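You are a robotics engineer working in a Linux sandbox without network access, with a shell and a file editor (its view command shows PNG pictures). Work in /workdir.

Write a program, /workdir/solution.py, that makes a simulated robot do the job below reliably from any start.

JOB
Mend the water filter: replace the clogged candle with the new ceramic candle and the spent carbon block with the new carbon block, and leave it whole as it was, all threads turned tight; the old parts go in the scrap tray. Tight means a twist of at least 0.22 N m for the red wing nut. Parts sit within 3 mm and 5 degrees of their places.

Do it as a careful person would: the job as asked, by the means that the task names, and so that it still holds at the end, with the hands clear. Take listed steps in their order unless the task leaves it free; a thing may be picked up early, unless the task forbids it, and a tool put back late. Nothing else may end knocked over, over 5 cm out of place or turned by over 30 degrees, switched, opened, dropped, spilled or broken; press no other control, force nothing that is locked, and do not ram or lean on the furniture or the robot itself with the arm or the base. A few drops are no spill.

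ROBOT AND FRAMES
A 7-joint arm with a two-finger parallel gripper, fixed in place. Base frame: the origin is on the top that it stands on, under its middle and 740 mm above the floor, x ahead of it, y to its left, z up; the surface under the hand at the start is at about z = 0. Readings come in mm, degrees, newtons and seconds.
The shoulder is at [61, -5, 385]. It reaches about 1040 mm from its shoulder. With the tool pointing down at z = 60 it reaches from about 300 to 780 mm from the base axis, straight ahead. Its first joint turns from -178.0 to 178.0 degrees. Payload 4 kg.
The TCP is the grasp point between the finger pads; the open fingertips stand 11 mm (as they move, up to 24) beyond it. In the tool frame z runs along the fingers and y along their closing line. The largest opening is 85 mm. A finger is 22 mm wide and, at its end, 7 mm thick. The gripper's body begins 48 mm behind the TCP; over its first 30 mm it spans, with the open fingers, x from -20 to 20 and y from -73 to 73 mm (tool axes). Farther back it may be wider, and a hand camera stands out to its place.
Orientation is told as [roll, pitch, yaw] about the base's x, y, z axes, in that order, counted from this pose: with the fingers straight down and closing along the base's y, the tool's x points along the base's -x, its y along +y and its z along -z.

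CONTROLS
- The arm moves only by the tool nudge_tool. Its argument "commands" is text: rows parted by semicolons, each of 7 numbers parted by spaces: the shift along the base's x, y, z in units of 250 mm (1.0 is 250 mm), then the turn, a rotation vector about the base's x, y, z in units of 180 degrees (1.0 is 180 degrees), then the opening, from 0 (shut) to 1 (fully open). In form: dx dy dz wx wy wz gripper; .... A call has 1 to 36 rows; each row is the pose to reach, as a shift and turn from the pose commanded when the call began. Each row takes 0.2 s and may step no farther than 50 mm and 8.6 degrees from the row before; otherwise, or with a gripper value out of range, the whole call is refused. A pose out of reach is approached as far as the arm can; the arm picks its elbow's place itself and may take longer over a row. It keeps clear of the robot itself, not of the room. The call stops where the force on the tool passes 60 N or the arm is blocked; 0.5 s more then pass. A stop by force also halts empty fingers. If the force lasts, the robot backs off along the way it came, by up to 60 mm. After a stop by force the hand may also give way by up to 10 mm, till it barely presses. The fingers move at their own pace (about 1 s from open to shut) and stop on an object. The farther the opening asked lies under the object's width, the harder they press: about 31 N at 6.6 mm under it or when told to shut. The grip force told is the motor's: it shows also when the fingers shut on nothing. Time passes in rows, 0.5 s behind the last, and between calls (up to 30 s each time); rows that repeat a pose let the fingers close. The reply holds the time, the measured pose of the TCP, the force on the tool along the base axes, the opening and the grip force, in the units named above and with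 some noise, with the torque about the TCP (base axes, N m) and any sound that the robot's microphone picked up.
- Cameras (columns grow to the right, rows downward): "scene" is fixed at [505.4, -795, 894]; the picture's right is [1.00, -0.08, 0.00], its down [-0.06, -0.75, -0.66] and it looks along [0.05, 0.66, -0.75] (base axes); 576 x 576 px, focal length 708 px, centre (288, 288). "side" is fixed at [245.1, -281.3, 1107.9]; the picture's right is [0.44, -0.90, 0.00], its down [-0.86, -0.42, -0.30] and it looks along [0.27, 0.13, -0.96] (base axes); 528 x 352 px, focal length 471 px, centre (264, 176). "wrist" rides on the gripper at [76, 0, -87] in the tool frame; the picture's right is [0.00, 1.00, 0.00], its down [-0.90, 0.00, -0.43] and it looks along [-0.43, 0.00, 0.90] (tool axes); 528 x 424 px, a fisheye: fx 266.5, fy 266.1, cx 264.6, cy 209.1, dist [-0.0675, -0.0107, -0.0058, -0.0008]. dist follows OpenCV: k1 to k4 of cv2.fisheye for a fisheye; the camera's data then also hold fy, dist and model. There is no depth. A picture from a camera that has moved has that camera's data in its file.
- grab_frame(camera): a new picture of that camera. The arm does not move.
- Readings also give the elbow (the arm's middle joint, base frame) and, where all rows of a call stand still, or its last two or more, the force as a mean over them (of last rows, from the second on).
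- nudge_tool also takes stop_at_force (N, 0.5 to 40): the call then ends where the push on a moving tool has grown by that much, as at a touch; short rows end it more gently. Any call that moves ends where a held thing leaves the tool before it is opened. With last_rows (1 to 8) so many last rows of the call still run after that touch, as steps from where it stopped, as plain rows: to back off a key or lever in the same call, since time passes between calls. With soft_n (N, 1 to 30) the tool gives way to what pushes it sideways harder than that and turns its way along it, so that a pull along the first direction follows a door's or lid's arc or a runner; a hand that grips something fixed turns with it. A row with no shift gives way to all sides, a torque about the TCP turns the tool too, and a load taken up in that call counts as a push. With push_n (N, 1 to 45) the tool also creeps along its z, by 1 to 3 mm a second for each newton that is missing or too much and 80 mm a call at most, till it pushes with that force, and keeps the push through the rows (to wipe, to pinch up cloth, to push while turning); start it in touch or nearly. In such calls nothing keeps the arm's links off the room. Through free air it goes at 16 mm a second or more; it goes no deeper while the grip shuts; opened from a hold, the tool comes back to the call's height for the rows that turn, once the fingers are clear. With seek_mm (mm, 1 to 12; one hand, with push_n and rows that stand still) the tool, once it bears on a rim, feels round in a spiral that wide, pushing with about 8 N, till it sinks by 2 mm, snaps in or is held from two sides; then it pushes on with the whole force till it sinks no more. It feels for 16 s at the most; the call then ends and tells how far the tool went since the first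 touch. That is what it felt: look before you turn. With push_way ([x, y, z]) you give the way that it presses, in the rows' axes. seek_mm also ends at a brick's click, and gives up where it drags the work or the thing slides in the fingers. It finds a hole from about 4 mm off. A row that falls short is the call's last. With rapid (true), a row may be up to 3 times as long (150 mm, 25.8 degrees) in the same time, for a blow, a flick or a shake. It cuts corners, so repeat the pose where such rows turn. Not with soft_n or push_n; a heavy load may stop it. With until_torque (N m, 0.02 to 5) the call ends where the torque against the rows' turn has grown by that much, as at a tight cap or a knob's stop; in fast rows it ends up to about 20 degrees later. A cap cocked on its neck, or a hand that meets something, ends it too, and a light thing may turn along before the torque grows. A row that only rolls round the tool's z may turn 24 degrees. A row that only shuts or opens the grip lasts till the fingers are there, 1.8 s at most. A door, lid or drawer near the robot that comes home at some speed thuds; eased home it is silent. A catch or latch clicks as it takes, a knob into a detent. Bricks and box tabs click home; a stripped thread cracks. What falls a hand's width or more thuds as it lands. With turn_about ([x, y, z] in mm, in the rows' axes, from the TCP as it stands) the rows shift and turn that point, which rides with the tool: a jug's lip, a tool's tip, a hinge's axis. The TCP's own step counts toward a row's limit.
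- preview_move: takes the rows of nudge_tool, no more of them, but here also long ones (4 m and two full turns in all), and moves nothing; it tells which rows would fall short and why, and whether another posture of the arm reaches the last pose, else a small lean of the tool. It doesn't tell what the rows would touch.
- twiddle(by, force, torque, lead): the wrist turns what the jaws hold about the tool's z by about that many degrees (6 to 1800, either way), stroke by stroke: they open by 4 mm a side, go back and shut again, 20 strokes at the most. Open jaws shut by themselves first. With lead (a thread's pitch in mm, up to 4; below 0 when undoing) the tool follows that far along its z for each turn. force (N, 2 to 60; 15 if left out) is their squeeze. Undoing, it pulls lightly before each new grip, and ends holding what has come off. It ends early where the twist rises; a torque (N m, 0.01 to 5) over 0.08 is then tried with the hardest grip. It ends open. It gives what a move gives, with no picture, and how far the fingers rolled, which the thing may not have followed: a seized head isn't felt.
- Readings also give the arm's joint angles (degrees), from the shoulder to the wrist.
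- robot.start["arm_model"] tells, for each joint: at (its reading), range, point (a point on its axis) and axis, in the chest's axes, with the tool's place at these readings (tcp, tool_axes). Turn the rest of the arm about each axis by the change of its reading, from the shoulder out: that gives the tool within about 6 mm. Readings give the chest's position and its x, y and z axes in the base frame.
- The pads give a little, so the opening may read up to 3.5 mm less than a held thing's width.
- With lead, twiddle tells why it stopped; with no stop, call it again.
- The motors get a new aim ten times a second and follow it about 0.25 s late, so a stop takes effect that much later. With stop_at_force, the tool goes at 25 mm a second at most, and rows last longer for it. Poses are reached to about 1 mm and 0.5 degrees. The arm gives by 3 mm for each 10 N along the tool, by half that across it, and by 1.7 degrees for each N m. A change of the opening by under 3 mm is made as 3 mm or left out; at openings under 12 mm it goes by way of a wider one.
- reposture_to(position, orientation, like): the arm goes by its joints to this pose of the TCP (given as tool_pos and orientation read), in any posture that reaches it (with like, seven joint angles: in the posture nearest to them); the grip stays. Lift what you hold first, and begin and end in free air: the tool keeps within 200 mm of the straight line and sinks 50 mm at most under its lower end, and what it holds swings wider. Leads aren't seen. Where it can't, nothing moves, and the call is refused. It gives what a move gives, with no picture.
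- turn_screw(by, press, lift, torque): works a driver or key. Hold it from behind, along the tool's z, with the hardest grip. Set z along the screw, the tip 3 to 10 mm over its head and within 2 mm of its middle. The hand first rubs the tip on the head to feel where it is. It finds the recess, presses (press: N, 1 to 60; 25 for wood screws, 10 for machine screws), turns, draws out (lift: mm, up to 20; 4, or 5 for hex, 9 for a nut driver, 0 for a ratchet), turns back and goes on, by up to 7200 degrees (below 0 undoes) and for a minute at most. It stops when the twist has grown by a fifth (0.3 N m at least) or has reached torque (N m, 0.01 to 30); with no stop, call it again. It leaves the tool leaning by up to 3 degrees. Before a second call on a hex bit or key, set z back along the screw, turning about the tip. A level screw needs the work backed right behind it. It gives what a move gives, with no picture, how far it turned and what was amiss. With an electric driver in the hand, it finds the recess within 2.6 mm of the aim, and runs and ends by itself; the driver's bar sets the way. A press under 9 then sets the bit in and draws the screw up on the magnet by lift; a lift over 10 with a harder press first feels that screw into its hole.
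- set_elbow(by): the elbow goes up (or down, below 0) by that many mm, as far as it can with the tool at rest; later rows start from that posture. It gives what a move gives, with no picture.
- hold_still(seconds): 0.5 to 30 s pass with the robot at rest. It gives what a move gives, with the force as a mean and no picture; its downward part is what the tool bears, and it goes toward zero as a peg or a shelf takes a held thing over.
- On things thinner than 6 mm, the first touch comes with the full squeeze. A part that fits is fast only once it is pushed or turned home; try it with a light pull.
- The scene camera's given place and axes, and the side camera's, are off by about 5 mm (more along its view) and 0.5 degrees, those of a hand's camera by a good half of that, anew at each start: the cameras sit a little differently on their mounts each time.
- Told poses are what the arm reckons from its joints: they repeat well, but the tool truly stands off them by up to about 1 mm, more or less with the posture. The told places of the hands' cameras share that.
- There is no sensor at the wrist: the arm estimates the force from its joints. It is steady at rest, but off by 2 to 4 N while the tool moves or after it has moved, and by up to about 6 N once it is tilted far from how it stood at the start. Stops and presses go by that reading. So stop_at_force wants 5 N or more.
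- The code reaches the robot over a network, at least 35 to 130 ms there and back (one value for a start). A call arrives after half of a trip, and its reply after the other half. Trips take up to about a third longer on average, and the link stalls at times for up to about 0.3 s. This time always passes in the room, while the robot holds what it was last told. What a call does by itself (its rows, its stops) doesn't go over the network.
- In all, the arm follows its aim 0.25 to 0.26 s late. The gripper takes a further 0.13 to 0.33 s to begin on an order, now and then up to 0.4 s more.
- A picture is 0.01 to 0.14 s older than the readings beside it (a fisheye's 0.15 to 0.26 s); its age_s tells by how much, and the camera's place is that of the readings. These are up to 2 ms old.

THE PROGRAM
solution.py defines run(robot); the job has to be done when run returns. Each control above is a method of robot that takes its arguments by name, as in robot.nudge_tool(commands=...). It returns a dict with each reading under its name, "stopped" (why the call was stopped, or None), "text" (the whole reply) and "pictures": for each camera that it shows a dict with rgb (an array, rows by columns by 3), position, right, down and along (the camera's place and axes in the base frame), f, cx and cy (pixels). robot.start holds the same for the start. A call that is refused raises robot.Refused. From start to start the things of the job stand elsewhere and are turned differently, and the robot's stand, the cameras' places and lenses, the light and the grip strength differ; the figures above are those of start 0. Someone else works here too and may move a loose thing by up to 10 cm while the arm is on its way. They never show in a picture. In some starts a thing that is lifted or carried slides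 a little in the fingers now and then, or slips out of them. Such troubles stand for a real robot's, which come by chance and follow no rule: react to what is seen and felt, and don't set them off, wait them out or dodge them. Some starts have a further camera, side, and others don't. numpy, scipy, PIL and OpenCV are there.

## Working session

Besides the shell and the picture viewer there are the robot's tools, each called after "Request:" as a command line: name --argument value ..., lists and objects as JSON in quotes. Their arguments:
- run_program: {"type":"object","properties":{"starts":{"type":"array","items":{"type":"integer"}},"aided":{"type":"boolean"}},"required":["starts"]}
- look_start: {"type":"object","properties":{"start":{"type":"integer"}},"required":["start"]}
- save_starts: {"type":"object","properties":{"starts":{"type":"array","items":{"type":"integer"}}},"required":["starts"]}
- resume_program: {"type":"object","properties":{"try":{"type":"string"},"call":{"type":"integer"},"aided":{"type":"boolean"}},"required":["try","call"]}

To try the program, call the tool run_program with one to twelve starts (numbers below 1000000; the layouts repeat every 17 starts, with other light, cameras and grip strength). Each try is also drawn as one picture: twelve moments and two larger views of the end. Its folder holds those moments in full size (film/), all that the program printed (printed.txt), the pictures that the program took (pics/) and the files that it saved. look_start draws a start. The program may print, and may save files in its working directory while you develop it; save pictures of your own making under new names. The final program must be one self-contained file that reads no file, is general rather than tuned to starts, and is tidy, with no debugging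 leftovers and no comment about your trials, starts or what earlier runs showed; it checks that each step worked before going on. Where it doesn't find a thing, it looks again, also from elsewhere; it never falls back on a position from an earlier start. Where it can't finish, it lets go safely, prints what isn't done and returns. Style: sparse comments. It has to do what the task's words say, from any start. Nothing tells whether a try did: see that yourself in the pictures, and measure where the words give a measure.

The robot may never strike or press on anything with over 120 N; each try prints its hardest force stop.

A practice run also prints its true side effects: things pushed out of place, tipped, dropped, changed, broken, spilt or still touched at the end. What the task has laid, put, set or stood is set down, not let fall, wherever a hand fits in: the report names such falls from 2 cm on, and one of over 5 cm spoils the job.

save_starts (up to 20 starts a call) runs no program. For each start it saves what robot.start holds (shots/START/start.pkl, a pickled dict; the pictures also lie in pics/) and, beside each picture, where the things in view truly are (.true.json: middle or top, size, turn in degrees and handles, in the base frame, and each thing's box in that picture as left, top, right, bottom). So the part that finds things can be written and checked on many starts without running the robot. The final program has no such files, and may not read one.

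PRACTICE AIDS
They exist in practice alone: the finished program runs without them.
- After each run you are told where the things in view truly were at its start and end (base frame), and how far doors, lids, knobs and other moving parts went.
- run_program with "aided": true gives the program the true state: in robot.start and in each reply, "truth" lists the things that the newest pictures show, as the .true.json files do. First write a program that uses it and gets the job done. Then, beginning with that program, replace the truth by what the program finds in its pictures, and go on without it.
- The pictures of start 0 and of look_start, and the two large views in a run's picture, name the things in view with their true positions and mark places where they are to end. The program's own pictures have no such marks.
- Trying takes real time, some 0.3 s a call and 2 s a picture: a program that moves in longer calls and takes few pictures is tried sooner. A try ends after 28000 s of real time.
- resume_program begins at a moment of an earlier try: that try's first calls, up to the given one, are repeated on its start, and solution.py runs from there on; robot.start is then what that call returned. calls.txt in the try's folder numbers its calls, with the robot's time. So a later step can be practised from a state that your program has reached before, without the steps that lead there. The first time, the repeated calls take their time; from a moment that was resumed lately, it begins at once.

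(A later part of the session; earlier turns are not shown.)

```bash
cd /workdir && cat src/d_plan.py src/b_room.py
```

```text
# ---------------------------------------------------------------- choosing grips

TILTS = sorted(range(-170, 181, 10), key=abs)
HOVER = 55.0


def grip_pose(hold, heading, tilt):
    """The tool's pose in the part's frame."""
    return rz(heading) @ hold.frame @ pointing(0, tilt) @ shift(z=-hold.reach)


def sunk_by(hold, T, floor):
    """How far the tool must be raised for the fingertips to pass over a floor."""
    corners = [(x, y, fingertip(hold.width)) for x in (-11, 11) for y in (-hold.width / 2 - 7, hold.width / 2 + 7)]
    return max(0.0, floor + hold.headroom - apply(T, corners)[:, 2].min())


def above_floor(part, hold, T):
    """The tool's pose, raised over what the part rests on."""
    return up(T, sunk_by(hold, T, max(apply(part.pose, part.edges["point"])[:, 2].min(), 0.0)))


def pose_cost(room, part, hold, T, rise):
    """How awkward it is to have the open hand round the part at T, and to come and go from above."""
    postures = [joints_for(up(T, dz)) for dz in (-4, 0, rise / 2, rise)]
    if any(q is None for q in postures) or np.abs(np.diff(postures, axis=0)).max() > 25:
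        return np.inf
    poses = [up(T, dz) for dz in np.linspace(0, rise, 4)]
    if abs(T[2, 1]) > 0.05:
        poses += [backed(T, distance) for distance in np.linspace(0, HOVER, 4)[1:]]
        if joints_for(poses[-1]) is None:
            return np.inf
    clear = room.clearances(poses, hand_balls(hold.opening), skip=[part]).min(axis=1)
    if clear.min() < -1.5 or clear[-1] < 0.5:
        return np.inf
    q = postures[-1]
    nearness = 0.08 * np.sum(np.maximum(25 - clear[:-1], 0) ** 2) + 100 * max(0.5 - clear.min(), 0)
    return (nearness + 0.03 * abs(q[6]) + 0.3 * max(abs(q[6]) - 125, 0) + 0.3 * max(35 - q[3], 0)
            + 0.5 * max(postures[0][3] - 135, 0) + wrist_cost(q))


def rise_for(room, part, pose):
    """How far a part must go up from a pose to be free of the filter, the tray or the table."""
    on_base = apply(inv(room.base.pose), pose[:3, 3])
    if abs(on_base[0]) > 105 or abs(on_base[1]) > 62 or lean(pose) > 30:
        return HOVER
    clear_at = {Nut: ROD_TOP + 14, Bar: ROD_TOP + 14, Bell: 154.0}.get(type(part), SPIGOT_TOP + 25)
    return max(clear_at - pose[2, 3], 25.0)


def picks_for(room, part, hold, tilt):
    """The cost and the tool's pose for each heading at which a part can be taken as it lies."""
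    balls, picks = hand_balls(hold.opening), {}
    if np.any(distance_to(part.solids, apply(grip_pose(hold, 0, tilt), balls[:, :3])) < balls[:, 3]):
        return picks
    for heading in part.headings:
        wanted = part.pose @ grip_pose(hold, heading, tilt)
        T = above_floor(part, hold, wanted)
        lifted_by = T[2, 3] - wanted[2, 3]
        failures = sum(np.abs(T - F)[:3, :3].max() < 0.3 and norm((T - F)[:3, 3]) < 25 for F in part.failed_grips)
        level = hold.headroom > 0 or abs(T[2, 1]) < 0.1
        if lifted_by < 9 and T[2, 2] < 0.1 and failures < 3 and level:
            off_pad = max(hold.reach - lifted_by * T[2, 2] + 1 - fingertip(hold.width), 0)
            cost = pose_cost(room, part, hold, T, max(rise_for(room, part, part.pose), HOVER))
            picks[heading] = cost + 40 * abs(T[2, 1]) + 150 * off_pad + 80 * failures, T
    return {heading: pick for heading, pick in picks.items() if pick[0] < np.inf}


def handy(room, part):
    """Whether the part can be taken nearly from above."""
    return any(cost < 40 for tilt in TILTS[:5] for cost, _ in picks_for(room, part, part.holds[0], tilt).values())


def righting_cost(room, part, hold, pose):
    """How awkward it will be to come at a lying part slantwise from its top, so as to stand it up."""
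    if lean(pose) < 60:
        return 0.0
    T = shift(*part.middle(pose)[:2], 30) @ pointing(bearing(-pose[:2, 2]), 45)
    return min(pose_cost(room, part, hold, T, HOVER), 200.0)


def plan_move(room, part, spots, tips=(), precise=False):
    """The cheapest move of a part to one of some spots, a list of (cost, pose): its hold, the tool's pose and the goal.

    The part ends upright or, at a cost, tipped. A precise move takes the usual hold, from above, and keeps the heading.
    """
    rests = [(0, np.eye(4))] + [(100 + 3 * abs(tip), part.tipped(tip * side)) for tip in tips for side in (1, -1)]
    grips = itertools.product(part.holds[:2], TILTS[:5]) if precise else itertools.product(part.holds, TILTS)
    best, move = np.inf, None
    for grip_cost, hold, tilt in sorted(((hold.cost + 0.5 * abs(tilt), hold, tilt) for hold, tilt in grips), key=lambda grip: grip[0]):
        if grip_cost >= best:
            break
        picks = picks_for(room, part, hold, tilt)
        if not picks:
            continue
        easiest = min(picks, key=lambda heading: picks[heading][0])
        spins = part.headings if precise and part is room.bar else ANY_WAY
        for (rest_cost, rest), (spot_cost, spot), spin in itertools.product(rests, spots, spins):
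            keep = precise and part.keeps_heading
            heading = spin if keep and spin in picks else easiest
            cost = grip_cost + rest_cost + spot_cost + picks[heading][0] + 40 * (keep and heading != spin)
            if cost >= best:
                continue
            pick, goal = picks[heading][1], spot @ rz(spin) @ rest @ rz(-heading)
            T = goal @ inv(part.pose) @ pick
            fall = sunk_by(hold, T, spot[2, 3]) if hold.headroom < 0 else 0.0
            if T[2, 2] > 0.1 or fall > 8:
                continue
            T = up(T, fall)
            cost += 6 * fall + pose_cost(room, part, hold, T, rise_for(room, part, goal))
            if cost < best:
                cost += 0.03 * abs(joints_for(T)[6] - joints_for(pick)[6]) + righting_cost(room, part, hold, goal)
            if cost < best:
                best, move = cost, (hold, pick, goal)
    return move


# ---------------------------------------------------------------- the room

CELL, MAP_CORNER, MAP_SIZE = 10.0, np.array([-600.0, -1100.0]), (190, 220)
TALLEST = 275.0


def map_points():
    i, j = np.indices(MAP_SIZE)
    return np.stack([MAP_CORNER[0] + i * CELL, MAP_CORNER[1] + j * CELL, np.zeros(MAP_SIZE)], axis=-1)


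def map_value(grid, points):
    at = (np.asarray(points)[..., :2] - MAP_CORNER) / CELL
    return map_coordinates(grid, [at[..., 0].ravel(), at[..., 1].ravel()], order=1, mode="nearest").reshape(at.shape[:-1])


def disc(radius):
    return cv2.getStructuringElement(cv2.MORPH_ELLIPSE, (2 * radius + 1, 2 * radius + 1))


def depth_in(region):
    return np.clip(cv2.distanceTransform(region, cv2.DIST_L2, 5) - 0.5, 0, 100) * CELL


def lowest_apart(cost, points, gap, count):
    """Indices of the cheapest points that lie at least gap apart."""
    cost, chosen = cost.copy(), []
    while len(chosen) < count and cost.min() < np.inf:
        chosen.append(np.argmin(cost))
        cost[norm(points - points[chosen[-1]]) < gap] = np.inf
    return chosen


class Room:
    """Where the things are, where the table is bare and where something tall stands on it."""

    def __init__(self):
        self.stand, self.base, self.tray = Stand("stand", np.eye(4)), Base("filter base"), Tray("scrap tray")
        self.nut, self.bar = Nut("wing nut"), Bar("clamp bar")
        self.bells = [Bell("candle's bell"), Bell("carbon block's bell")]
        self.old = [CloggedCandle("clogged candle"), SpentBlock("spent carbon block")]
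        self.new = [Candle("new candle"), Block("new carbon block")]
        self.parts = [self.nut, self.bar] + self.bells + self.old + self.new
        self.to_tall = np.full(MAP_SIZE, 1000.0)
        self.to_edge = np.full(MAP_SIZE, 1000.0)
        self.wall = np.array([0.0, 0.0, 1000.0])

    def things(self, skip=()):
        return [t for t in [self.stand, self.base, self.tray] + self.parts if t.pose is not None and t not in skip]

    def seat(self, part):
        """The pose that a part has in the whole filter."""
        if part is self.nut or part is self.bar:
            return self.base.pose @ shift(z=NUT_SEAT if part is self.nut else BAR_SEAT)
        side = next(group.index(part) for group in (self.bells, self.old, self.new) if part in group)
        return self.base.pose @ shift(SOCKET * (2 * side - 1), 0, PLATE_TOP)

    def assemble(self, pose):
        """Note that the whole filter stands at a pose."""
        self.base.pose = pose
        for part in [self.nut, self.bar] + self.bells + self.old:
            part.pose = self.seat(part)

    def perches(self, part):
        """The poses in which a part can sit in the filter, home or not."""
        seat = self.seat(part)
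        if part is self.nut:
            height = np.clip(part.pose[2, 3], NUT_SEAT, THREAD_TOP) - NUT_SEAT
            return [up(seat, height) @ rz(spin) for spin in range(0, 180, 20)]
        return [seat, up(seat, 8)] if part is self.bar else [seat]

    def rests_near(self, part, pose):
        """The poses in which a part would rest level about where it is in some pose."""
        middle = part.middle(pose)
        floor = {self.tray: TRAY_FLOOR, self.base: PLATE_TOP}.get(self.holder(middle), 0.0)
        return [shift(*middle[:2], floor) @ rz(bearing(pose[:2, 2 if part.is_round else 0])) @ rest for rest in part.rests()]

    def taken_by_twin(self, thing, pose):
        """Whether another part of about the same shape is known to be there."""
        twins = [part for part in self.things([thing]) if part.is_round and abs(part.height - thing.height) < 5]
        return any(twin.distance(thing.middle(pose)[None])[0] < 0 for twin in twins)

    def holder(self, point):
        """The filter's base or the tray, if the point lies over it."""
        for thing, size in ((self.base, (114, 54)), (self.tray, (95, 70))):
            if thing.pose is not None and np.all(np.abs(apply(inv(thing.pose), point)[:2]) < size):
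                return thing
        return None

    def move(self, thing, pose):
        """Note a thing's new pose; what lies in it goes along."""
        for part in self.things([self.stand, self.base, self.tray]):
            if self.holder(part.middle()) is thing:
                part.pose = pose @ inv(thing.pose) @ part.pose
        thing.pose = pose

    def map_table(self, views):
        points = map_points()
        bare, pale = np.zeros(MAP_SIZE, bool), np.zeros(MAP_SIZE, bool)
        for view in sorted(views, key=lambda view: view.fixed):
            steep = view.position[2] > 0.5 * norm(points - view.position)
            bare |= steep & (view.sample("wood", points) > 0.5) & ~(pale & view.fixed)
            pale |= steep & (view.sample("pale", points) > 0.5) & (not view.fixed)
        for thing in self.things():
            if thing is self.tray:
                bare |= np.all(np.abs(apply(inv(thing.pose), points)[..., :2]) < (115, 90), axis=-1)
            else:
                above = points.reshape(-1, 3) + (0, 0, 100 if thing is self.stand else 15)
                bare |= thing.distance(above).reshape(MAP_SIZE) < 15
        bare = cv2.morphologyEx(bare.astype(np.uint8), cv2.MORPH_CLOSE, disc(3))
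        bare = cv2.morphologyEx(bare, cv2.MORPH_OPEN, disc(2))
        _, labels = cv2.connectedComponents(bare)
        bare = (labels == np.argmax(np.bincount(labels[bare > 0]))).astype(np.uint8)
        table = cv2.fillConvexPoly(np.zeros_like(bare), cv2.convexHull(cv2.findNonZero(bare)), 1)
        tall = cv2.morphologyEx(pale.astype(np.uint8), cv2.MORPH_CLOSE, disc(5)) & (table - bare)
        tall = cv2.morphologyEx(tall, cv2.MORPH_OPEN, disc(3))
        self.to_edge, self.to_tall = depth_in(bare) - depth_in(1 - bare), depth_in(1 - tall)
        if tall.any():
            self.find_wall(points[table > 0, :2], np.median(points[tall > 0, :2], axis=0))

    def find_wall(self, table, leaflet):
        """The table's long side behind the leaflet is taken for a wall: a line a x + b y + c = 0."""
        corners = cv2.boxPoints(cv2.minAreaRect(table.astype(np.float32))).astype(float)
        across = unit(min(corners[1] - corners[0], corners[2] - corners[1], key=norm))
        inward = across * np.sign(across @ (corners.mean(axis=0) - leaflet))
        self.wall = np.append(inward, -max((corners @ inward).min(), leaflet @ inward - 300) - 25)

    def clearances(self, poses, balls, skip=()):
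        """Free space round the balls in each pose: a row for each thing, tall things, the wall and the table."""
        poses = np.asarray(poses)
        points = (np.einsum("nij,bj->nbi", poses[:, :3, :3], balls[:, :3]) + poses[:, None, :3, 3]).reshape(-1, 3)
        rows = [thing.distance(points) for thing in self.things(skip)]
        rows.append(np.hypot(map_value(self.to_tall, points), np.maximum(points[:, 2] - TALLEST, 0)))
        rows += [points[:, :2] @ self.wall[:2] + self.wall[2], points[:, 2]]
        return (np.reshape(rows, (len(rows), len(poses), -1)) - balls[:, 3]).min(axis=2)

    def free_spots(self, part, count):
        """Bare places to set a part down, with their costs, the best first."""
        points = map_points()[::2, ::2].reshape(-1, 3)
        reach = norm(points[:, :2] - SHOULDER[:2])
        points, reach = points[(reach > 290) & (reach < 680)], reach[(reach > 290) & (reach < 680)]
        size = 76 if part is self.bar else 30
        others = [t.distance(points + (0, 0, z)) for t in self.things([part]) for z in (10, 100)]
        space = np.minimum(np.min(others, axis=0), map_value(self.to_tall, points) - 40) - size
        edge = map_value(self.to_edge, points) - size
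        in_tray = np.all(np.abs(apply(inv(self.tray.pose), points)[:, :2]) < (100, 75), axis=-1)
        cost = (0.1 * norm(points[:, :2] - part.middle()[:2]) + 0.5 * np.maximum(95 - space, 0)
                + 0.4 * np.maximum(130 - edge, 0) + 0.3 * np.maximum(np.abs(reach - 490) - 130, 0))
        cost[(space < 25) | (edge < 30) | in_tray] = np.inf
        return [(cost[i], shift(*points[i])) for i in lowest_apart(cost, points, 70, count)]

    def tray_spots(self, part):
        """Free places on the tray's floor, with their costs, the best first."""
        grid = np.array(list(itertools.product(range(-66, 67, 11), range(-42, 43, 14), [TRAY_FLOOR])))
        points, (x, y, _) = apply(self.tray.pose, grid), np.abs(grid).T
        space = next(t for t in self.old if t is not part).distance(points + (0, 0, 20)) - part.width / 2
        cost = 0.1 * np.abs(x - 44) + 0.15 * y + 1.5 * np.maximum([22 - space, x - 55, y - 28], 0).sum(axis=0)
        cost[space < 6] = np.inf
        return [(cost[i], shift(*points[i])) for i in lowest_apart(cost, points, 21, 24)]
```

```bash
cd /workdir && cat src/a_geometry.py; cat dev/t_state.py; cat dev/nutdrill.py; ls runs/033_start160
```

```text
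"""Mend the water filter: take it apart, swap candle and carbon block, and put it together again.

Lengths are in mm and angles in degrees. Poses are 4x4 matrices in the base frame. A part's frame
lies in the middle of its foot, with z along its axis.
"""
import collections
import contextlib
import copy
import functools
import itertools

import cv2
import numpy as np
from scipy.ndimage import map_coordinates
from scipy.spatial.transform import Rotation


class Setback(Exception):
    """A step went wrong; look again and repeat it."""


class Slipped(Setback):
    """The held part has left the fingers."""


class NoWay(Setback):
    """The arm can't get there without touching something."""


class GiveUp(Exception):
    """The job cannot be finished."""


# ---------------------------------------------------------------- poses

def shift(x=0.0, y=0.0, z=0.0):
    T = np.eye(4)
    T[:3, 3] = x, y, z
    return T


def turn(axis, angle):
    c, s = np.cos(np.radians(angle)), np.sin(np.radians(angle))
    i, j = (axis + 1) % 3, (axis + 2) % 3
    T = np.eye(4)
    T[i, i], T[i, j], T[j, i], T[j, j] = c, -s, s, c
    return T


def rx(angle):
    return turn(0, angle)


def ry(angle):
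    return turn(1, angle)


def rz(angle):
    return turn(2, angle)


def stack(turns, places):
    poses = np.tile(np.eye(4), (len(places), 1, 1))
    poses[:, :3, :3], poses[:, :3, 3] = turns.as_matrix(), places
    return poses


def inv(T):
    return np.linalg.inv(T)


def apply(T, points):
    return np.asarray(points, float) @ T[:3, :3].T + T[:3, 3]


def norm(v):
    return np.linalg.norm(v, axis=-1)


def unit(v):
    return v / np.maximum(norm(v), 1e-9)[..., None]


def wrap(angle):
    return (angle + 180.0) % 360.0 - 180.0


def bearing(v):
    return np.degrees(np.arctan2(v[1], v[0]))


def lean(T):
    return np.degrees(np.arccos(np.clip(T[2, 2], -1, 1)))


def up(T, dz):
    return shift(z=dz) @ T


def pointing(heading, tilt=0.0):
    """Tool axes with the camera toward heading and the fingers leaning that way by tilt."""
    return rz(heading) @ ry(-tilt) @ rx(180)


# ---------------------------------------------------------------- arm

SHOULDER = np.array([60.0, 0.0, 385.0])
UPPER_ARM, FOREARM, WRIST_TO_TCP = 420.8, 314.4, 309.5
JOINT_LOW = np.array([-170, -120, -1, 12, -170, -113, -168])
JOINT_HIGH = np.array([170, 120, 1, 142, 170, 113, 168])


def joints_for(T):
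    """Joint angles with the elbow up, or None if the pose is out of reach."""
    w = T[:3, 3] - T[:3, 2] * WRIST_TO_TCP - SHOULDER
    cos_elbow = (w @ w - UPPER_ARM ** 2 - FOREARM ** 2) / (2 * UPPER_ARM * FOREARM)
    if abs(cos_elbow) > 1:
        return None
    elbow = np.degrees(np.arccos(cos_elbow))
    bend = bearing([UPPER_ARM + FOREARM * cos_elbow, FOREARM * np.sin(np.radians(elbow))])
    pan, lift = bearing(w), bearing([w[2], np.hypot(w[0], w[1])]) - bend
    M = ry(-lift - elbow) @ rz(-pan) @ T
    roll, pitch = bearing(M[:2, 2]), lean(M)
    if abs(roll) > 90:
        roll, pitch = wrap(roll + 180), -pitch
    spin = bearing((ry(-pitch) @ rz(-roll) @ M)[:2, 0])
    q = np.array([pan, lift, 0.0, elbow, -roll, pitch, wrap(180 - spin)])
    return q if np.all((q >= JOINT_LOW) & (q <= JOINT_HIGH)) else None


def tool_at(q):
    return (shift(*SHOULDER) @ rz(q[0]) @ ry(q[1]) @ rz(-q[2]) @ shift(z=UPPER_ARM) @ ry(q[3]) @ rz(-q[4])
            @ shift(z=FOREARM) @ ry(q[5]) @ rz(180 - q[6]) @ shift(z=WRIST_TO_TCP))


def azimuth(p):
    return bearing(p[:2] - SHOULDER[:2])


def fingertip(gap):
    return np.interp(gap, [26, 40, 58, 70, 85], [24, 22.5, 19.5, 17.5, 11])


def hand_balls(gap):
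    """The hand as balls (x, y, z, radius) in the tool frame."""
    y, tip = gap / 2, fingertip(gap)
    side = [(x, y + 4, tip - back, 4) for x in (-7, 0, 7) for back in (4, 11, 19, 27, 35)]
    side += [(x, y + out, tip - back, 10) for x in (-8, 8) for out, back in ((10, 44), (22, 52))]
    side += [(0, y / 2 + 40, tip / 2 - 62, 15), (0, 52, -78, 18), (0, 22, -69, 21), (-43, 10, -85, 18),
             (-43, 10, -112, 18), (62, 26, -145, 30)]
    middle = [(0, 0, -69, 21), (86, 0, -92, 21), (88, 0, -108, 18), (55, 0, -118, 15)]
    middle += [(0, 0, z, 44) for z in range(-112, -330, -30)]
    return np.array(side + [(x, -y, z, r) for x, y, z, r in side] + middle, float)


# ---------------------------------------------------------------- things

def box(x0, x1, y0, y1, z0, z1, corner=0.0):
    """A solid as middle, half sizes and the radius of its upright corners."""
    return (x0 + x1) / 2, (y0 + y1) / 2, (z0 + z1) / 2, (x1 - x0) / 2, (y1 - y0) / 2, (z1 - z0) / 2, corner


def rod(radius, z0, z1, x=0.0, y=0.0):
    return box(x - radius, x + radius, y - radius, y + radius, z0, z1, radius)


def distance_to(solids, points):
    solids = np.asarray(solids)[:, None]
    q = np.abs(points - solids[..., :3]) - solids[..., 3:6]
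    a, b = q[..., 0] + solids[..., 6], q[..., 1] + solids[..., 6]
    flat = np.hypot(np.maximum(a, 0), np.maximum(b, 0)) + np.minimum(np.maximum(a, b), 0) - solids[..., 6]
    inside = np.minimum(np.maximum(flat, q[..., 2]), 0)
    return (np.hypot(np.maximum(flat, 0), np.maximum(q[..., 2], 0)) + inside).min(axis=0)


EDGE = np.dtype([("point", float, 3), ("tangent", float, 3), ("faces", float, (2, 3)), ("marked", bool), ("colour", "U6")])


def circle(radius, z, x=0.0, sides=36):
    a = np.linspace(0, 2 * np.pi, sides, endpoint=False)
    return np.column_stack([x + radius * np.cos(a), radius * np.sin(a), np.full(sides, z)])


def oblong(x, y, z, corner=0.0):
    a = np.radians([[0, 30, 60, 90] if corner else [45]] + np.array([[0], [90], [180], [270]]))
    signs = np.array([[1, 1], [-1, 1], [-1, -1], [1, -1]])[:, None]
    flat = signs * (x - corner, y - corner) + corner * np.stack([np.cos(a), np.sin(a)], axis=-1)
    return np.column_stack([flat.reshape(-1, 2), np.full(a.size, z)])


def edge_points(a, b, faces, marked, colour, spacing):
    n = max(int(round(norm(b - a) / spacing)), 1)
    return [(a + (b - a) * (k + 0.5) / n, unit(b - a), faces, marked, colour) for k in range(n)]


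def loft(rings, colours, marked=(), spacing=4.0):
    """Edge points of a shape through some rings, from its foot up; marked rings show as lines."""
    rings, colours = np.array(rings), np.broadcast_to(colours, len(rings))
    onward = np.roll(rings, -1, axis=1)
    sides = unit(np.cross((onward - rings)[:-1], np.diff(rings, axis=0)))
    ends = np.broadcast_to([0.0, 0.0, 1.0], sides[:1].shape)
    faces, points = np.concatenate([-ends, sides, ends]), []
    for i, j in np.ndindex(rings.shape[:2]):
        points += edge_points(rings[i, j], onward[i, j], faces[i:i + 2, j], i in marked, colours[i], spacing)
        if i < len(sides):
            points += edge_points(rings[i, j], rings[i + 1, j], sides[i, [j - 1, j]], False, colours[i], spacing)
    return np.array(points, EDGE)


def lathe(profile, colours, marked=(), sides=36, spacing=4.0):
    return loft([circle(r, z, 0, sides) for r, z in profile], colours, marked, spacing)


def dome(radius, top, corner):
    """The profile of a rounded upper rim."""
    return [(radius - corner * (1 - np.cos(a)), top - corner * (1 - np.sin(a))) for a in np.radians([0, 22, 45, 68, 90])]


def line_on(ring, colour, facing=(0.0, 0.0, 1.0), spacing=4.0):
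    """Edge points of a closed line on a flat face."""
    return np.array([p for a, b in zip(ring, np.roll(ring, -1, axis=0))
                     for p in edge_points(a, b, [facing, facing], True, colour, spacing)], EDGE)


def wing(side):
    spans = ((6, 10, 1.5), (6, 19, 8), (9.5, 20.5, 13.5), (13, 17.5, 18))
    rings = [oblong((outer - inner) / 2, 1.4, z) + ((outer + inner) / 2, 0, 0) for inner, outer, z in spans]
    return loft(np.multiply(rings, (side, side, 1)), "red", spacing=2)


def raised(edges, dz):
    edges = edges.copy()
    edges["point"][:, 2] += dz
    return edges


def spots(colour, xs, ys, zs):
    """Places in or on a thing that show a colour."""
    return [(colour, point) for point in itertools.product(xs, ys, zs)]


def band(colour, radius, zs):
    return spots(colour, (-radius, radius), (-radius, radius), zs)


Hold = collections.namedtuple("Hold", "cost frame reach width opening headroom")


def pinches(*places, headroom=2.0):
    """Holds from (cost, frame, reach, width), with the fingers wide or barely open.

    They close along the frame's y, and its origin lies by reach beyond the TCP.
    The fingertips keep the headroom over whatever the part rests on.
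    """
    return [Hold(cost + more, frame, reach, width, min(width + spare, 85.0), headroom)
            for cost, frame, reach, width in places for more, spare in ((0, 24), (45, 10))]


def pinches_at(width, usual, *others):
    return pinches((0, shift(z=usual), 0, width), *[(30 + 10 * k, shift(z=z), 8, width) for k, z in enumerate(others)])


PLATE_TOP, SOCKET, SPIGOT_TOP, ROD_TOP = 30.0, 57.0, 50.0, 187.0
BAR_SEAT, NUT_SEAT, THREAD_TOP, PITCH = 157.0, 169.0, 176.0, 1.25
TRAY_FLOOR = 4.0
ANY_WAY = tuple(range(0, 360, 15))


class Thing:
    """solids give its bulk and screen what of it can't be seen through; edges and marks give its looks."""
    solids = screen = ()
    height = 0.0
    is_round = False

    def __init__(self, name, pose=None):
        self.name, self.pose = name, pose

    def distance(self, points):
        return distance_to(self.solids, apply(inv(self.pose), points))

    def middle(self, pose=None):
        return apply(self.pose if pose is None else pose, [0, 0, self.height / 2])

    def rests(self):
        """The ways in which it can lie on a top, with its middle over the origin."""
        return [np.eye(4)]


class Stand(Thing):
    solids = screen = (box(-108, 108, -135, 215, 85, 132), rod(115, 0, 90), rod(52, 130, 440, x=60),
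                       rod(40, 130, 1200, x=-60, y=165))


class Base(Thing):
    screen = (box(-114, 114, -54, 54, 0, 30), rod(4, 30, ROD_TOP))
    solids = screen + tuple(rod(r, 0, top, x) for r, top in ((36, 39), (4, SPIGOT_TOP)) for x in (-SOCKET, SOCKET))
    solids += rod(7, 0, 130, 100, 42), box(92, 159, 33, 68, 92, 135), box(-141, -105, -6, 6, 8, 22)
    edges = np.concatenate([
        loft([oblong(113.8 - cut, 54.2 - cut, z, 5 - cut) for z, cut in ((0, 1.8), (1.8, 0), (28, 0), (29.8, 1.8))],
             "blue", marked=[2], spacing=5),
        lathe([(4, PLATE_TOP), (4, ROD_TOP)], "any", marked=[1], sides=12, spacing=6)])
    marks = (spots("blue", (-100, -50, 0, 50, 100), (-45, 45), [25]) + spots("blue", (-100, 100), [0], [25])
             + spots("green", [SOCKET], (-10, 10), [130]) + spots("brown", [-SOCKET], [0], (70, 110)))


class Tray(Thing):
    solids = screen = (box(-101, -95, -76, 76, 0, 36), box(95, 101, -76, 76, 0, 36),
                       box(-101, 101, -76, -70, 0, 36), box(-101, 101, 70, 76, 0, 36))
    edges = loft([oblong(95, 72, 0, 10.5), oblong(100, 73.5, 34, 14.5)], "orange", spacing=8)
    marks = spots("orange", (-85, -40, 0, 40, 85), (-60, 0, 60), [15])


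class Part(Thing):
    """A thing to be moved. Of its holds, the first is the usual one.

    slides and spins tell how far it may sink and turn between the pads without falling.
    It rests at each (tip, roll) in lies, and may be left at the angles in tips where one move can't stand it up.
    """
    holds, headings, slides, spins, lies, tips = (), (0, 180), (0,), (0,), ((90, 0),), (90,)
    keeps_heading = False

    def __init__(self, name):
        super().__init__(name)
        self.hold, self.failed_grips = self.holds[0], []

    def standing(self):
        return lean(self.pose) < 20

    def turned(self, pose, rotation):
        """A pose turned about the part's middle."""
        return pose @ shift(z=self.height / 2) @ rotation @ shift(z=-self.height / 2)

    def tipped(self, tip, roll=0):
        """The part tipped over onto a top, with its middle over the origin."""
        T = self.turned(np.eye(4), ry(tip) if self.is_round else rx(tip) @ rz(roll))
        return up(T, -apply(T, self.edges["point"])[:, 2].min())

    def rests(self):
        return [np.eye(4)] + [self.tipped(*lie) for lie in self.lies]


class Cylinder(Part):
    width, headings, slides = 0.0, ANY_WAY, (0, 12, 24, 36)
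    is_round = True

    def balls(self):
        r = self.width / 2
        return np.array([(0, 0, z, r * 1.1) for z in np.linspace(r * 0.8, self.height - r * 0.8, 6)])


class Candle(Cylinder):
    width, height = 40.0, 109.0
    holds = pinches_at(width, 84, 88, 55, 18)
    solids = screen = (rod(19.5, 0, 100), rod(13, 100, 108))
    edges = lathe([(20.3, 0), (20.3, 24), (20.3, 24.5)] + dome(20.3, 109, 11), "any", marked=[1])
    marks = band("pale", 10, (8, 30, 55, 80, 100))


class CloggedCandle(Candle):
    edges = lathe([(20.3, 0), (20.3, 25), (20.3, 25.5)] + dome(20.3, 107.5, 9), "any", marked=[1])
    marks = band("brown", 10, (35, 57, 80, 100)) + band("pale", 10, [10])


class Block(Cylinder):
    width, height = 40.7, 107.0
    holds = pinches_at(width, 86, 92, 55, 15)
    solids = screen = (rod(20.4, 0, 107),)
    edges = lathe([(20.4, 0), (20.4, 24), (19.8, 24.5), (19.8, 95), (20.4, 95.5), (20.4, 106.3), (19.4, 107.3)],
                  ["green", "green", "any", "any", "green", "green", "green"], marked=[1, 4])
    marks = band("green", 10, (10, 100, 104)) + band("dark", 10, (42, 70))


class SpentBlock(Block):
    marks = band("green", 10, (10, 100, 104)) + band("grey", 10, (42, 70))


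class Bell(Cylinder):
    width, height = 58.3, 135.0
    holds = pinches_at(width, 106, 110, 70, 22)
    screen = (rod(5, 127, 133),)
    solids = screen + (rod(29.5, 0, 127),)
    edges = np.concatenate([lathe([(29.9, 0)] + dome(29.9, 127, 4), "any"), lathe([(5.1, 127), (5.1, 133)], "blue", sides=16)])
    marks = band("blue", 1, (129, 131)) + band("glass", 16, (10, 45, 80, 110))
    keeps_heading = True


class Bar(Part):
    height, tips = 12.0, (25, 50)
    holds = pinches(*[(x + 4 * abs(skew), shift(x, 0, 6) @ rx(skew), 20, 26) for x in (0, 35, 65) for skew in (0, -15, 15)],
                    (60, shift(0, 7, 6) @ rx(-90), 20, 12))
    solids = screen = (box(-76, 76, -13, 13, 0, 12),)
    edges = np.concatenate([loft([oblong(76, 13, 0), oblong(76, 13, 12)], "any", marked=[0, 1], spacing=3)]
                           + [line_on(circle(r, z, x, 16), "any", (0, 0, np.sign(z - 6)))
                              for x, r in ((-SOCKET, 6.1), (0, 4.4), (SOCKET, 6.1)) for z in (0, 12)])
    marks = spots("grey", (-70, -42, -20, 20, 42, 70), (-8, 8), (4, 8))
    keeps_heading = True

    def balls(self):
        return np.array([(x, y, 6, 7) for x in np.linspace(-70, 70, 13) for y in (-7, 7)])


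class Nut(Part):
    height, spins, tips = 18.0, (0, -11, 11, -22, 22), (15, 30, 40, 95, 124)
    lies = [(side * tip, roll) for side in (1, -1) for tip, roll in ((124, 0), (95, 16.5), (95, -16.5))]
    holds = (pinches(*[(abs(skew), shift(z=6) @ rz(skew), 20, 15.2) for skew in (0, -25, 25)])
             + pinches(*[(60, shift(z=5.5) @ rz(90 + skew), 15, 40) for skew in (0, -16.5, 16.5)], headroom=-0.7))
    solids = screen = (rod(7.6, 0, 10), box(-20.5, 20.5, -2, 2, 4, 18))
    edges = np.concatenate([lathe([(8.2, 0), (7.8, 8.8)], "red", sides=20), line_on(circle(4.3, 8.8, 0, 12), "red"),
                            line_on(circle(4.3, 0, 0, 12), "red", (0, 0, -1)), wing(1), wing(-1)])
    marks = spots("red", (-16, 16), [0], (10, 15)) + spots("red", (-10, 10), [0], [5]) + spots("red", [0], (-6, 6), (2, 7))

    def balls(self):
        return np.array([(0, 0, 8, 8), (-14, 0, 12, 7), (14, 0, 12, 7)], float)
"""Load the sources and the room's state at some call of a run."""
import json, sys, time
import numpy as np
for f in ('a_geometry','b_room','c_view','c_hand','d_plan','d_eyes','e_job'):
    exec(open('/workdir/src/%s.py'%f).read())
def room_at(run, call):
    log=[json.loads(l) for l in open('/workdir/runs/%s/log.jsonl'%run)]
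    e=[e for e in log if e['call']<=call][-1]
    room=Room()
    for t in [room.base,room.tray]+room.parts:
        if t.name in e['room']: t.pose=np.array(e['room'][t.name])
    return room
def told(part,move):
    if not move: return 'NONE'
    hold,T,goal=move; E=goal@inv(part.pose)@T
    return 'hold %d/%d tool %.0f(y%.2f)->%.0f ends %.0f at %s'%(hold.cost,hold.opening,180-lean(T),T[2,1],180-lean(E),lean(goal),goal[:3,3].round().tolist())


# ================= development only: drop the nut on the table again and again =================
def _run(robot):
    rng = np.random.default_rng(int(np.asarray(robot.start["pictures"]["wrist"]["rgb"], int).sum()))
    job = Job(robot); room, hand, nut = job.room, job.hand, job.room.nut
    job.persist(None, job.eyes.survey)
    job.persist(nut, lambda: job.carry(nut, "table"))
    for n in range(7):
        try:
            def drop():
                job.pick(nut, "table")
                with contextlib.suppress(Setback):
                    spots = room.free_spots(nut, 8); spot = spots[rng.integers(len(spots))][1]
                    T = up(spot, 75) @ pointing(azimuth(spot[:3, 3]) + rng.uniform(-120, 120), rng.choice([-45, 45, 40, -40]))
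                    if job.eyes.is_free(T): hand.travel(T)
                hand.release(40); nut.pose = hand.pose @ hand.grip
                return True
            job.persist(nut, drop)
            job.get_clear(); job.eyes.find(nut)
            c0, l0 = STATE["calls"], lean(nut.pose)
            dbg("DRILL start", n, "%.0f" % l0, off_truth(nut))
            job.persist(nut, lambda: job.carry(nut, "table"))
            _print("drill %d: lean %.0f -> %s, %d calls" % (n, l0, off_truth(nut).split("]")[-1], STATE["calls"] - c0))
        except GiveUp as trouble:
            _print("drill %d: %s" % (n, trouble)); return
calls.log
calls.txt
debug.txt
film
film.png
log.jsonl
pics
printed.txt
solution.py
```

```bash
cd /workdir && grep -n -i -B12 -A12 "no free way" runs/033_start160/debug.txt | cut -c1-200 | head -80; sed -n 178,212p runs/033_start160/calls.log | cut -c1-260; cat dev/spy.py
```

```text
53- 164  359  find wing nut
54- 170  379    guesses wing nut 2 [289.6, -429.3, 11.2]124 [279.1, -442.9, 0.0]
55- 170  379    examine wing nut [289.6, -429.3, 11.2]124
56- 182  409    -> (0.54,[291.8, -431.2, 8.4]95) [364.4, -415.4, 54.9]40 err [85.9, 11.0, 53.8] tilt 95/40
57- 182  409  -> None [291.8, -431.2, 8.4]95 err [-0.7, -0.7, -0.3] tilt 95/95
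58- 182  409  DRILL start 0 95 err [-0.7, -0.7, -0.3] tilt 95/95
59- 182  409  carry wing nut table
60- 182  409    plan wing nut table ((hold60,[274.8, -426.1, 21.2]125,[420.0, -480.0, 0.0]),table)
61- 187  428      confirm wing nut True 0.56 shift [0.1, 0.3] err [-0.7, -0.5, -0.3] tilt 95/95
62- 187  428    check wing nut 0.21 [291.9, -431.0, 8.4]95 err [-0.7, -0.5, -0.3] tilt 95/95
63- 192  434    confirm wing nut True 0.50 shift [0.3, 0.2] err [-0.5, -0.4, -0.3] tilt 95/95
64- 196  439    check_load 0.00 [292.0, -430.6, 62.6]95 err [-0.7, -0.2, -0.2] tilt 95/95 grip [-0.5, -0.1, 22.4]140
65: 198  445  Setback: there is no free way for the arm.
66- 198  445  get_clear
67- 198  445    set_down
68- 202  449      check_load 0.00 [292.0, -430.7, 563.3]95 err [-0.7, -0.3, 0.5] tilt 95/95 grip [-0.5, -0.1, 22.4]140
69- 207  469      !! ['heard: thud', 'stopped in row 5: the held thing left the tool; the commanded pose is now the measured one']
70- 208  471      !! ['heard: thud, thud']
71- 210  474  find wing nut
72- 217  500    guesses wing nut 2
73- 217  500    examine wing nut [292.6, -431.4, 0.0]
74- 229  530    -> (0.00,[305.5, -418.5, -0.0]) [292.6, -431.4, 143.8]95 err [202.9, 173.0, 874.0] tilt 0/95
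75- 248  571    guesses wing nut 8
76- 248  571    examine wing nut [278.0, -280.5, 0.0]
77- 261  614    -> (0.00,[275.1, -285.3, 169.0]) [292.6, -431.4, 143.8]95 
213 hold_ 488.2 [323.7,-415.1,330.1] [-0.1,-0.2,28.7] [0.6,1.6,-0.4] [-0.3,0.07,0.12] 63.8 0.0 j=[-56, 28, 3, 84, -2, 68, -92] 
215 repos 499.2 [262.0,-448.0,330.0] [0.2,0.0,-151.8] [0.0,1.5,-0.9] [-0.2,0.01,0.12] 63.8 0.1 j=[-66, 28, 0, 84, 0, 68, 94] 
216 hold_ 500.4 [262.0,-448.0,329.9] [0.2,0.0,-151.8] [0.0,1.6,-0.9] [-0.21,0.02,0.12] 63.8 0.0 j=[-66, 28, 0, 84, 0, 68, 94] 
218 repos 506.6 [305.8,-424.2,200.8] [-0.2,-14.8,-151.9] [0.2,2.5,1.2] [-0.26,-0.1,0.22] 63.8 0.1 j=[-51, 39, 0, 93, 18, 52, 68] 
219 hold_ 507.8 [305.9,-424.4,201.2] [-0.1,-14.7,-151.9] [-0.2,2.1,1.2] [-0.23,-0.14,0.23] 63.8 0.1 j=[-51, 39, 0, 93, 18, 52, 68] 
220 hold_ 508.9 [305.9,-424.4,201.1] [-0.1,-14.7,-151.9] [-0.3,2.1,1.2] [-0.23,-0.14,0.23] 63.8 0.0 j=[-51, 39, 0, 93, 18, 52, 68] 
222 repos 520.7 [403.0,-371.6,156.0] [-0.1,30.0,28.5] [-1.3,1.3,0.0] [-0.19,-0.14,0.05] 63.8 0.1 j=[-32, 53, 0, 80, 29, 66, -136] 
223 hold_ 521.8 [402.9,-371.7,155.7] [-0.1,30.0,28.5] [-1.1,1.7,-0.2] [-0.21,-0.13,0.09] 63.8 0.1 j=[-32, 53, 0, 80, 29, 66, -136] 
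225 nudge 523.6 [403.1,-371.5,221.5] [-0.1,29.9,28.5] [-0.8,1.5,0.2] [-0.1,-0.03,-0.13] 63.8 0.0 j=[-32, 47, 0, 79, 27, 72, -132] 
226 repos 527.8 [278.7,-438.8,201.9] [-0.2,-15.0,28.4] [0.9,1.8,-0.6] [-0.27,0.05,-0.15] 63.8 0.0 j=[-73, 39, -1, 93, -18, 52, -67] 
227 hold_ 528.9 [278.7,-438.6,201.4] [-0.1,-15.0,28.4] [0.8,2.0,-0.7] [-0.3,0.03,-0.16] 63.8 0.1 j=[-73, 39, -1, 93, -18, 52, -67] 
228 hold_ 530.0 [278.7,-438.7,201.4] [-0.1,-15.0,28.4] [0.8,2.1,-0.7] [-0.3,0.04,-0.15] 63.8 0.0 j=[-73, 39, -1, 93, -18, 52, -67] 
230 nudge 539.9 [279.1,-438.3,400.0] [-0.1,-14.9,28.4] [-0.8,1.3,-0.9] [-0.24,-0.19,-0.1] 63.8 0.1 j=[-72, 27, 1, 74, -15, 82, -76] 
231 repos 552.1 [-227.5,-384.1,400.1] [0.1,-0.2,-156.9] [-0.2,1.3,-0.8] [-0.07,-0.11,-0.02] 63.8 0.1 j=[-127, 24, 0, 77, 0, 79, 150] 
232 hold_ 553.2 [-227.5,-384.1,400.2] [0.1,-0.2,-156.9] [-0.2,1.3,-0.8] [-0.06,-0.11,-0.02] 63.8 0.0 j=[-127, 24, 0, 77, 0, 79, 150] 
234 repos 556.4 [169.4,-467.3,399.7] [-0.2,-0.1,-107.0] [0.1,1.1,0.6] [0.07,0.05,0.11] 63.8 0.0 j=[-77, 24, 0, 77, 0, 79, 150] 
235 hold_ 557.5 [169.2,-467.2,399.7] [-0.1,-0.1,-107.0] [0.0,1.0,0.5] [0.1,0.03,0.12] 63.8 0.0 j=[-77, 24, 0, 77, 0, 79, 150] 
237 repos 560.7 [488.7,-216.8,400.1] [-0.2,0.0,-56.8] [-0.2,0.8,-1.5] [-0.1,-0.23,0.04] 63.8 0.1 j=[-28, 24, -2, 77, 1, 79, 150] 
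238 hold_ 561.8 [488.4,-217.2,400.1] [-0.1,0.0,-56.9] [-0.3,0.7,-1.4] [-0.09,-0.23,0.04] 63.8 0.1 j=[-28, 24, -2, 77, 1, 79, 150] 
239 hold_ 563.0 [488.4,-217.2,400.1] [-0.1,0.0,-56.9] [-0.2,0.8,-1.4] [-0.09,-0.23,0.04] 63.8 0.1 j=[-28, 24, -2, 77, 1, 79, 150] 
241 repos 566.4 [501.4,189.2,399.9] [0.1,0.0,-6.9] [0.7,0.7,0.0] [-0.06,0.19,0.1] 63.8 0.1 j=[22, 24, -1, 77, 0, 79, 150] 
242 hold_ 567.5 [501.7,188.8,399.9] [0.1,0.0,-6.9] [0.8,0.8,-0.1] [-0.06,0.2,0.1] 63.8 0.0 j=[22, 24, -1, 77, 0, 79, 150] 
243 hold_ 568.7 [501.7,188.8,399.9] [0.1,0.0,-6.9] [0.6,0.8,-0.1] [-0.07,0.17,0.1] 63.8 0.1 j=[22, 24, -1, 77, 0, 79, 150] 
245 hold_ 570.0 [501.7,188.8,399.9] [0.1,0.0,-6.9] [0.6,0.7,-0.2] [-0.05,0.17,0.1] 63.8 0.1 j=[22, 24, -1, 77, 0, 79, 150] 
247 hold_ 571.3 [501.7,188.8,399.9] [0.1,0.0,-6.9] [0.7,0.7,-0.2] [-0.05,0.18,0.1] 63.8 0.1 j=[22, 24, -1, 77, 0, 79, 150] 
249 repos 585.8 [292.8,-278.5,201.7] [-0.2,-14.9,-172.1] [-0.4,1.0,0.1] [-0.04,-0.04,0.04] 63.8 0.1 j=[-40, 31, 1, 111, 14, 50, 39] 
250 hold_ 586.9 [293.1,-278.5,201.8] [-0.2,-14.9,-172.0] [-0.4,0.9,0.0] [-0.04,-0.04,0.03] 63.8 0.0 j=[-40, 31, 1, 111, 14, 50, 39] 
252 repos 593.5 [179.0,-357.6,256.0] [0.0,29.9,-142.2] [0.8,1.1,-1.1] [-0.13,-0.01,-0.01] 63.8 0.0 j=[-91, 32, -1, 101, -25, 68, 142] 
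253 nudge 595.0 [179.1,-357.4,155.5] [-0.1,29.9,-142.2] [-0.1,0.4,-1.2] [0.06,-0.14,0.07] 63.8 0.0 j=[-92, 43, -2, 105, -27, 54, 148] 
254 hold_ 596.1 [178.9,-357.7,156.0] [0.0,29.8,-142.2] [0.6,1.1,-1.0] [-0.1,-0.04,0.11] 63.8 0.1 j=[-92, 43, -2, 105, -27, 54, 148] 
255 hold_ 597.2 [178.9,-357.6,156.0] [0.0,29.8,-142.2] [0.7,1.3,-1.0] [-0.11,-0.03,0.11] 63.8 0.1 j=[-92, 43, -2, 105, -27, 54, 148] 
257 repos 610.7 [263.1,-282.5,255.8] [-0.1,-15.0,8.0] [0.5,0.5,-1.1] [-0.17,-0.03,-0.01] 63.8 0.0 j=[-64, 15, 4, 124, -25, 40, -85] 
258 nudge 611.7 [262.4,-282.4,200.9] [0.0,-15.0,8.1] [-0.5,1.4,0.1] [-0.21,-0.13,-0.24] 63.8 0.0 j=[-68, 23, -1, 128, -30, 29, -78] 
259 hold_ 612.8 [262.3,-282.7,201.4] [-0.1,-15.0,8.1] [-0.3,1.2,0.2] [-0.18,-0.11,-0.22] 63.8 0.0 j=[-68, 23, -1, 128, -30, 29, -78] 
260 hold_ 614.0 [262.3,-282.6,201.4] [-0.1,-15.0,8.1] [-0.3,1.1,0.2] [-0.18,-0.1,-0.23] 63.8 0.0 j=[-68, 23, -1, 128, -30, 29, -78] 


# ================= development only =================
import json, time
NAMES = {"wing nut": "red wing nut", "clamp bar": "clamp bar", "candle's bell": "filter bell", "carbon block's bell": "filter bell",
         "clogged candle": "clogged candle", "spent carbon block": "spent carbon block", "new candle": "new ceramic candle", "new carbon block": "new carbon block",
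         "scrap tray": "twin scrap"}
STATE = dict(truth=[], calls=0, clock=0, depth=0, tag="", t0=time.time())

class Spy:
    def __init__(self, robot):
        self._r = robot
        self.start, self.Refused = robot.start, robot.Refused
        self.f = open("calls.log", "w")
    def __getattr__(self, name):
        def call(**kw):
            try:
                o = getattr(self._r, name)(**kw)
            except self.Refused as e:
                dbg("REFUSED", name, kw, e); raise
            STATE["calls"] += 1
            if name == "grab_frame":
                STATE["truth"] = o.get("truth", [])
                job = STATE["job"]; h = job.hand
                with open("log.jsonl", "a") as f:
                    f.write(json.dumps(dict(tag=STATE["tag"], cam=kw["camera"], call=STATE["calls"], pose=h.pose.tolist(), gap=h.gap, held=h.held and h.held.name,
                                            truth=STATE["truth"], mount=job.eyes.mount.tolist(), room={t.name: t.pose.round(4).tolist() for t in job.room.things()},
                                            position=list(map(float, o["pictures"][kw["camera"]]["position"])))) + "\n")
            elif "clock" in o:
                keys = ['clock','tool_pos','orientation','force','moment','finger_gap','gripper_force']
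                ex = [l for l in o['text'].split('\n') if l.split(':')[0] not in keys + ['elbow','chest position','chest axes',"joints allow a turn about the tool's z of",'joint angles','mean force', 'stops so far']]
                STATE["clock"] = o["clock"]
                self.f.write("%d %s %s j=%s %s\n" % (STATE["calls"], name[:5], ' '.join(str(o.get(k)).replace(' ','') for k in keys), [round(v) for v in o.get('joint angles', [])], '; '.join(ex))); self.f.flush()
                if "leant" in o["text"] or "thud" in o["text"] or "crack" in o["text"]: dbg("!!", ex)
            return o
        return call

_print = print
def dbg(*a):
    with open("debug.txt", "a") as f: _print("%4d %4.0f" % (STATE["calls"], STATE["clock"]), "  " * STATE["depth"], *a, file=f)
def print(*a):
    dbg(*a); "Setback" in str(a[0]) or _print("[%d]" % STATE["calls"], *a)

def off_truth(thing):
    ts = [t for t in STATE["truth"] if t["name"] == NAMES.get(thing.name)]
    if not ts or thing.pose is None: return ""
    if "centre" not in ts[0]: return "err %.1f" % norm(thing.pose[:2, 3] - ts[0]["top"][:2])
    t = min(ts, key=lambda t: norm(thing.middle() - t["centre"]))
    return "err %s tilt %s/%.0f" % ((thing.middle() - t["centre"]).round(1).tolist(), t["tilt"], lean(thing.pose))

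def show(v):
    if isinstance(v, Thing): return v.name
    if isinstance(v, Hold): return "hold%d" % v.cost
    if isinstance(v, np.ndarray): return str(v[:3, 3].round(1).tolist()) + ("%.0f" % lean(v) if 0.5 < lean(v) < 179.5 else "") if v.shape == (4, 4) else str(v.round(1).tolist())
    if isinstance(v, (float, np.floating)): return "%.2f" % v
    if isinstance(v, (list, tuple)): return "(" + ",".join(show(x) for x in v) + ")"
    if isinstance(v, View): return "v"
    return str(v) if isinstance(v, (str, int, bool, np.bool_)) or v is None else "."

def traced(owner, name, enter=True):
    f = getattr(owner, name)
    def g(self, *a, **k):
        if enter: dbg(name, *map(show, a))
        old, STATE["tag"] = STATE["tag"], name + " " + " ".join(x.name for x in a if isinstance(x, Thing))
        STATE["depth"] += 1
        try:
            r = f(self, *a, **k)
        finally:
            STATE["depth"] -= 1; STATE["tag"] = old
        things = [x for x in a if isinstance(x, Thing)] + ([self.hand.held] if name == "check_load" and self.hand.held else [])
        extra = [show(t.pose) + " " + off_truth(t) for t in things] if owner is Eyes else []
        if name == "check_load": extra.append("grip " + show(self.hand.grip))
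        if name == "calibrate": extra.append("mount " + show(self.mount) + " base " + show(self.room.base.pose) + " %.1f nut " % bearing(self.room.base.pose[:2, 0]) + off_truth(self.room.nut))
        if name in ("turn_nut", "careful_stroke"): extra.append("nut z %.2f hand z %.2f twist %.2f gap %.1f" % (self.room.nut.pose[2, 3], self.hand.pose[2, 3], self.hand.twist, self.hand.gap))
        if owner is Eyes or not enter or r is not None: dbg("->" if enter else name, *([] if enter else map(show, a)), show(r), *extra)
        return r
    setattr(owner, name, g)
for n in ("find", "calibrate", "examine"): traced(Eyes, n)
for n in ("check", "check_load"): traced(Eyes, n, False)
for n in ("carry", "unscrew", "tighten", "inspect", "get_clear", "set_down"): traced(Job, n)
for n in ("turn_nut", "careful_stroke", "plan", "insert"): traced(Job, n, False)
traced(Hand, "mean_twist", False)
_confirm, _rate, _guesses, _fit, _feel = Eyes.confirm, rate, guesses, fit, Hand.feel
def rate(*a):
    STATE["rated"] = _rate(*a); return STATE["rated"]
def guesses(views, room, thing):
    G = _guesses(views, room, thing); dbg("guesses", thing.name, len(views), *[show(T) for T in G]); return G
def fit(*a, **k):
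    r = _fit(*a, **k)
    if "reaches" in k: dbg("calib share %.2f" % r[2])
    return r
def confirm(self, thing, views, *a):
    before = thing.pose; r = _confirm(self, thing, views, *a)
    dbg("confirm", thing.name, r, "%.2f" % STATE["rated"][0], "shift", (STATE["rated"][1] - before)[:2, 3].round(1).tolist(), off_truth(thing)); return r
Eyes.confirm = confirm
def feel(self, target, force=7.0):
    r = _feel(self, target, force)
    if not r: dbg("feel stop %.1f above aim" % (self.pose[2, 3] - target[2, 3]))
    return r
Hand.feel = feel
_init = Job.__init__
def init(self, robot):
    _init(self, robot); STATE["job"] = self
Job.__init__ = init
_run = run
def run(robot):
    try:
        _run(Spy(robot))
    finally:
        _print("sim %.0f s, real %.0f s" % (STATE["clock"], time.time() - STATE["t0"]))
```

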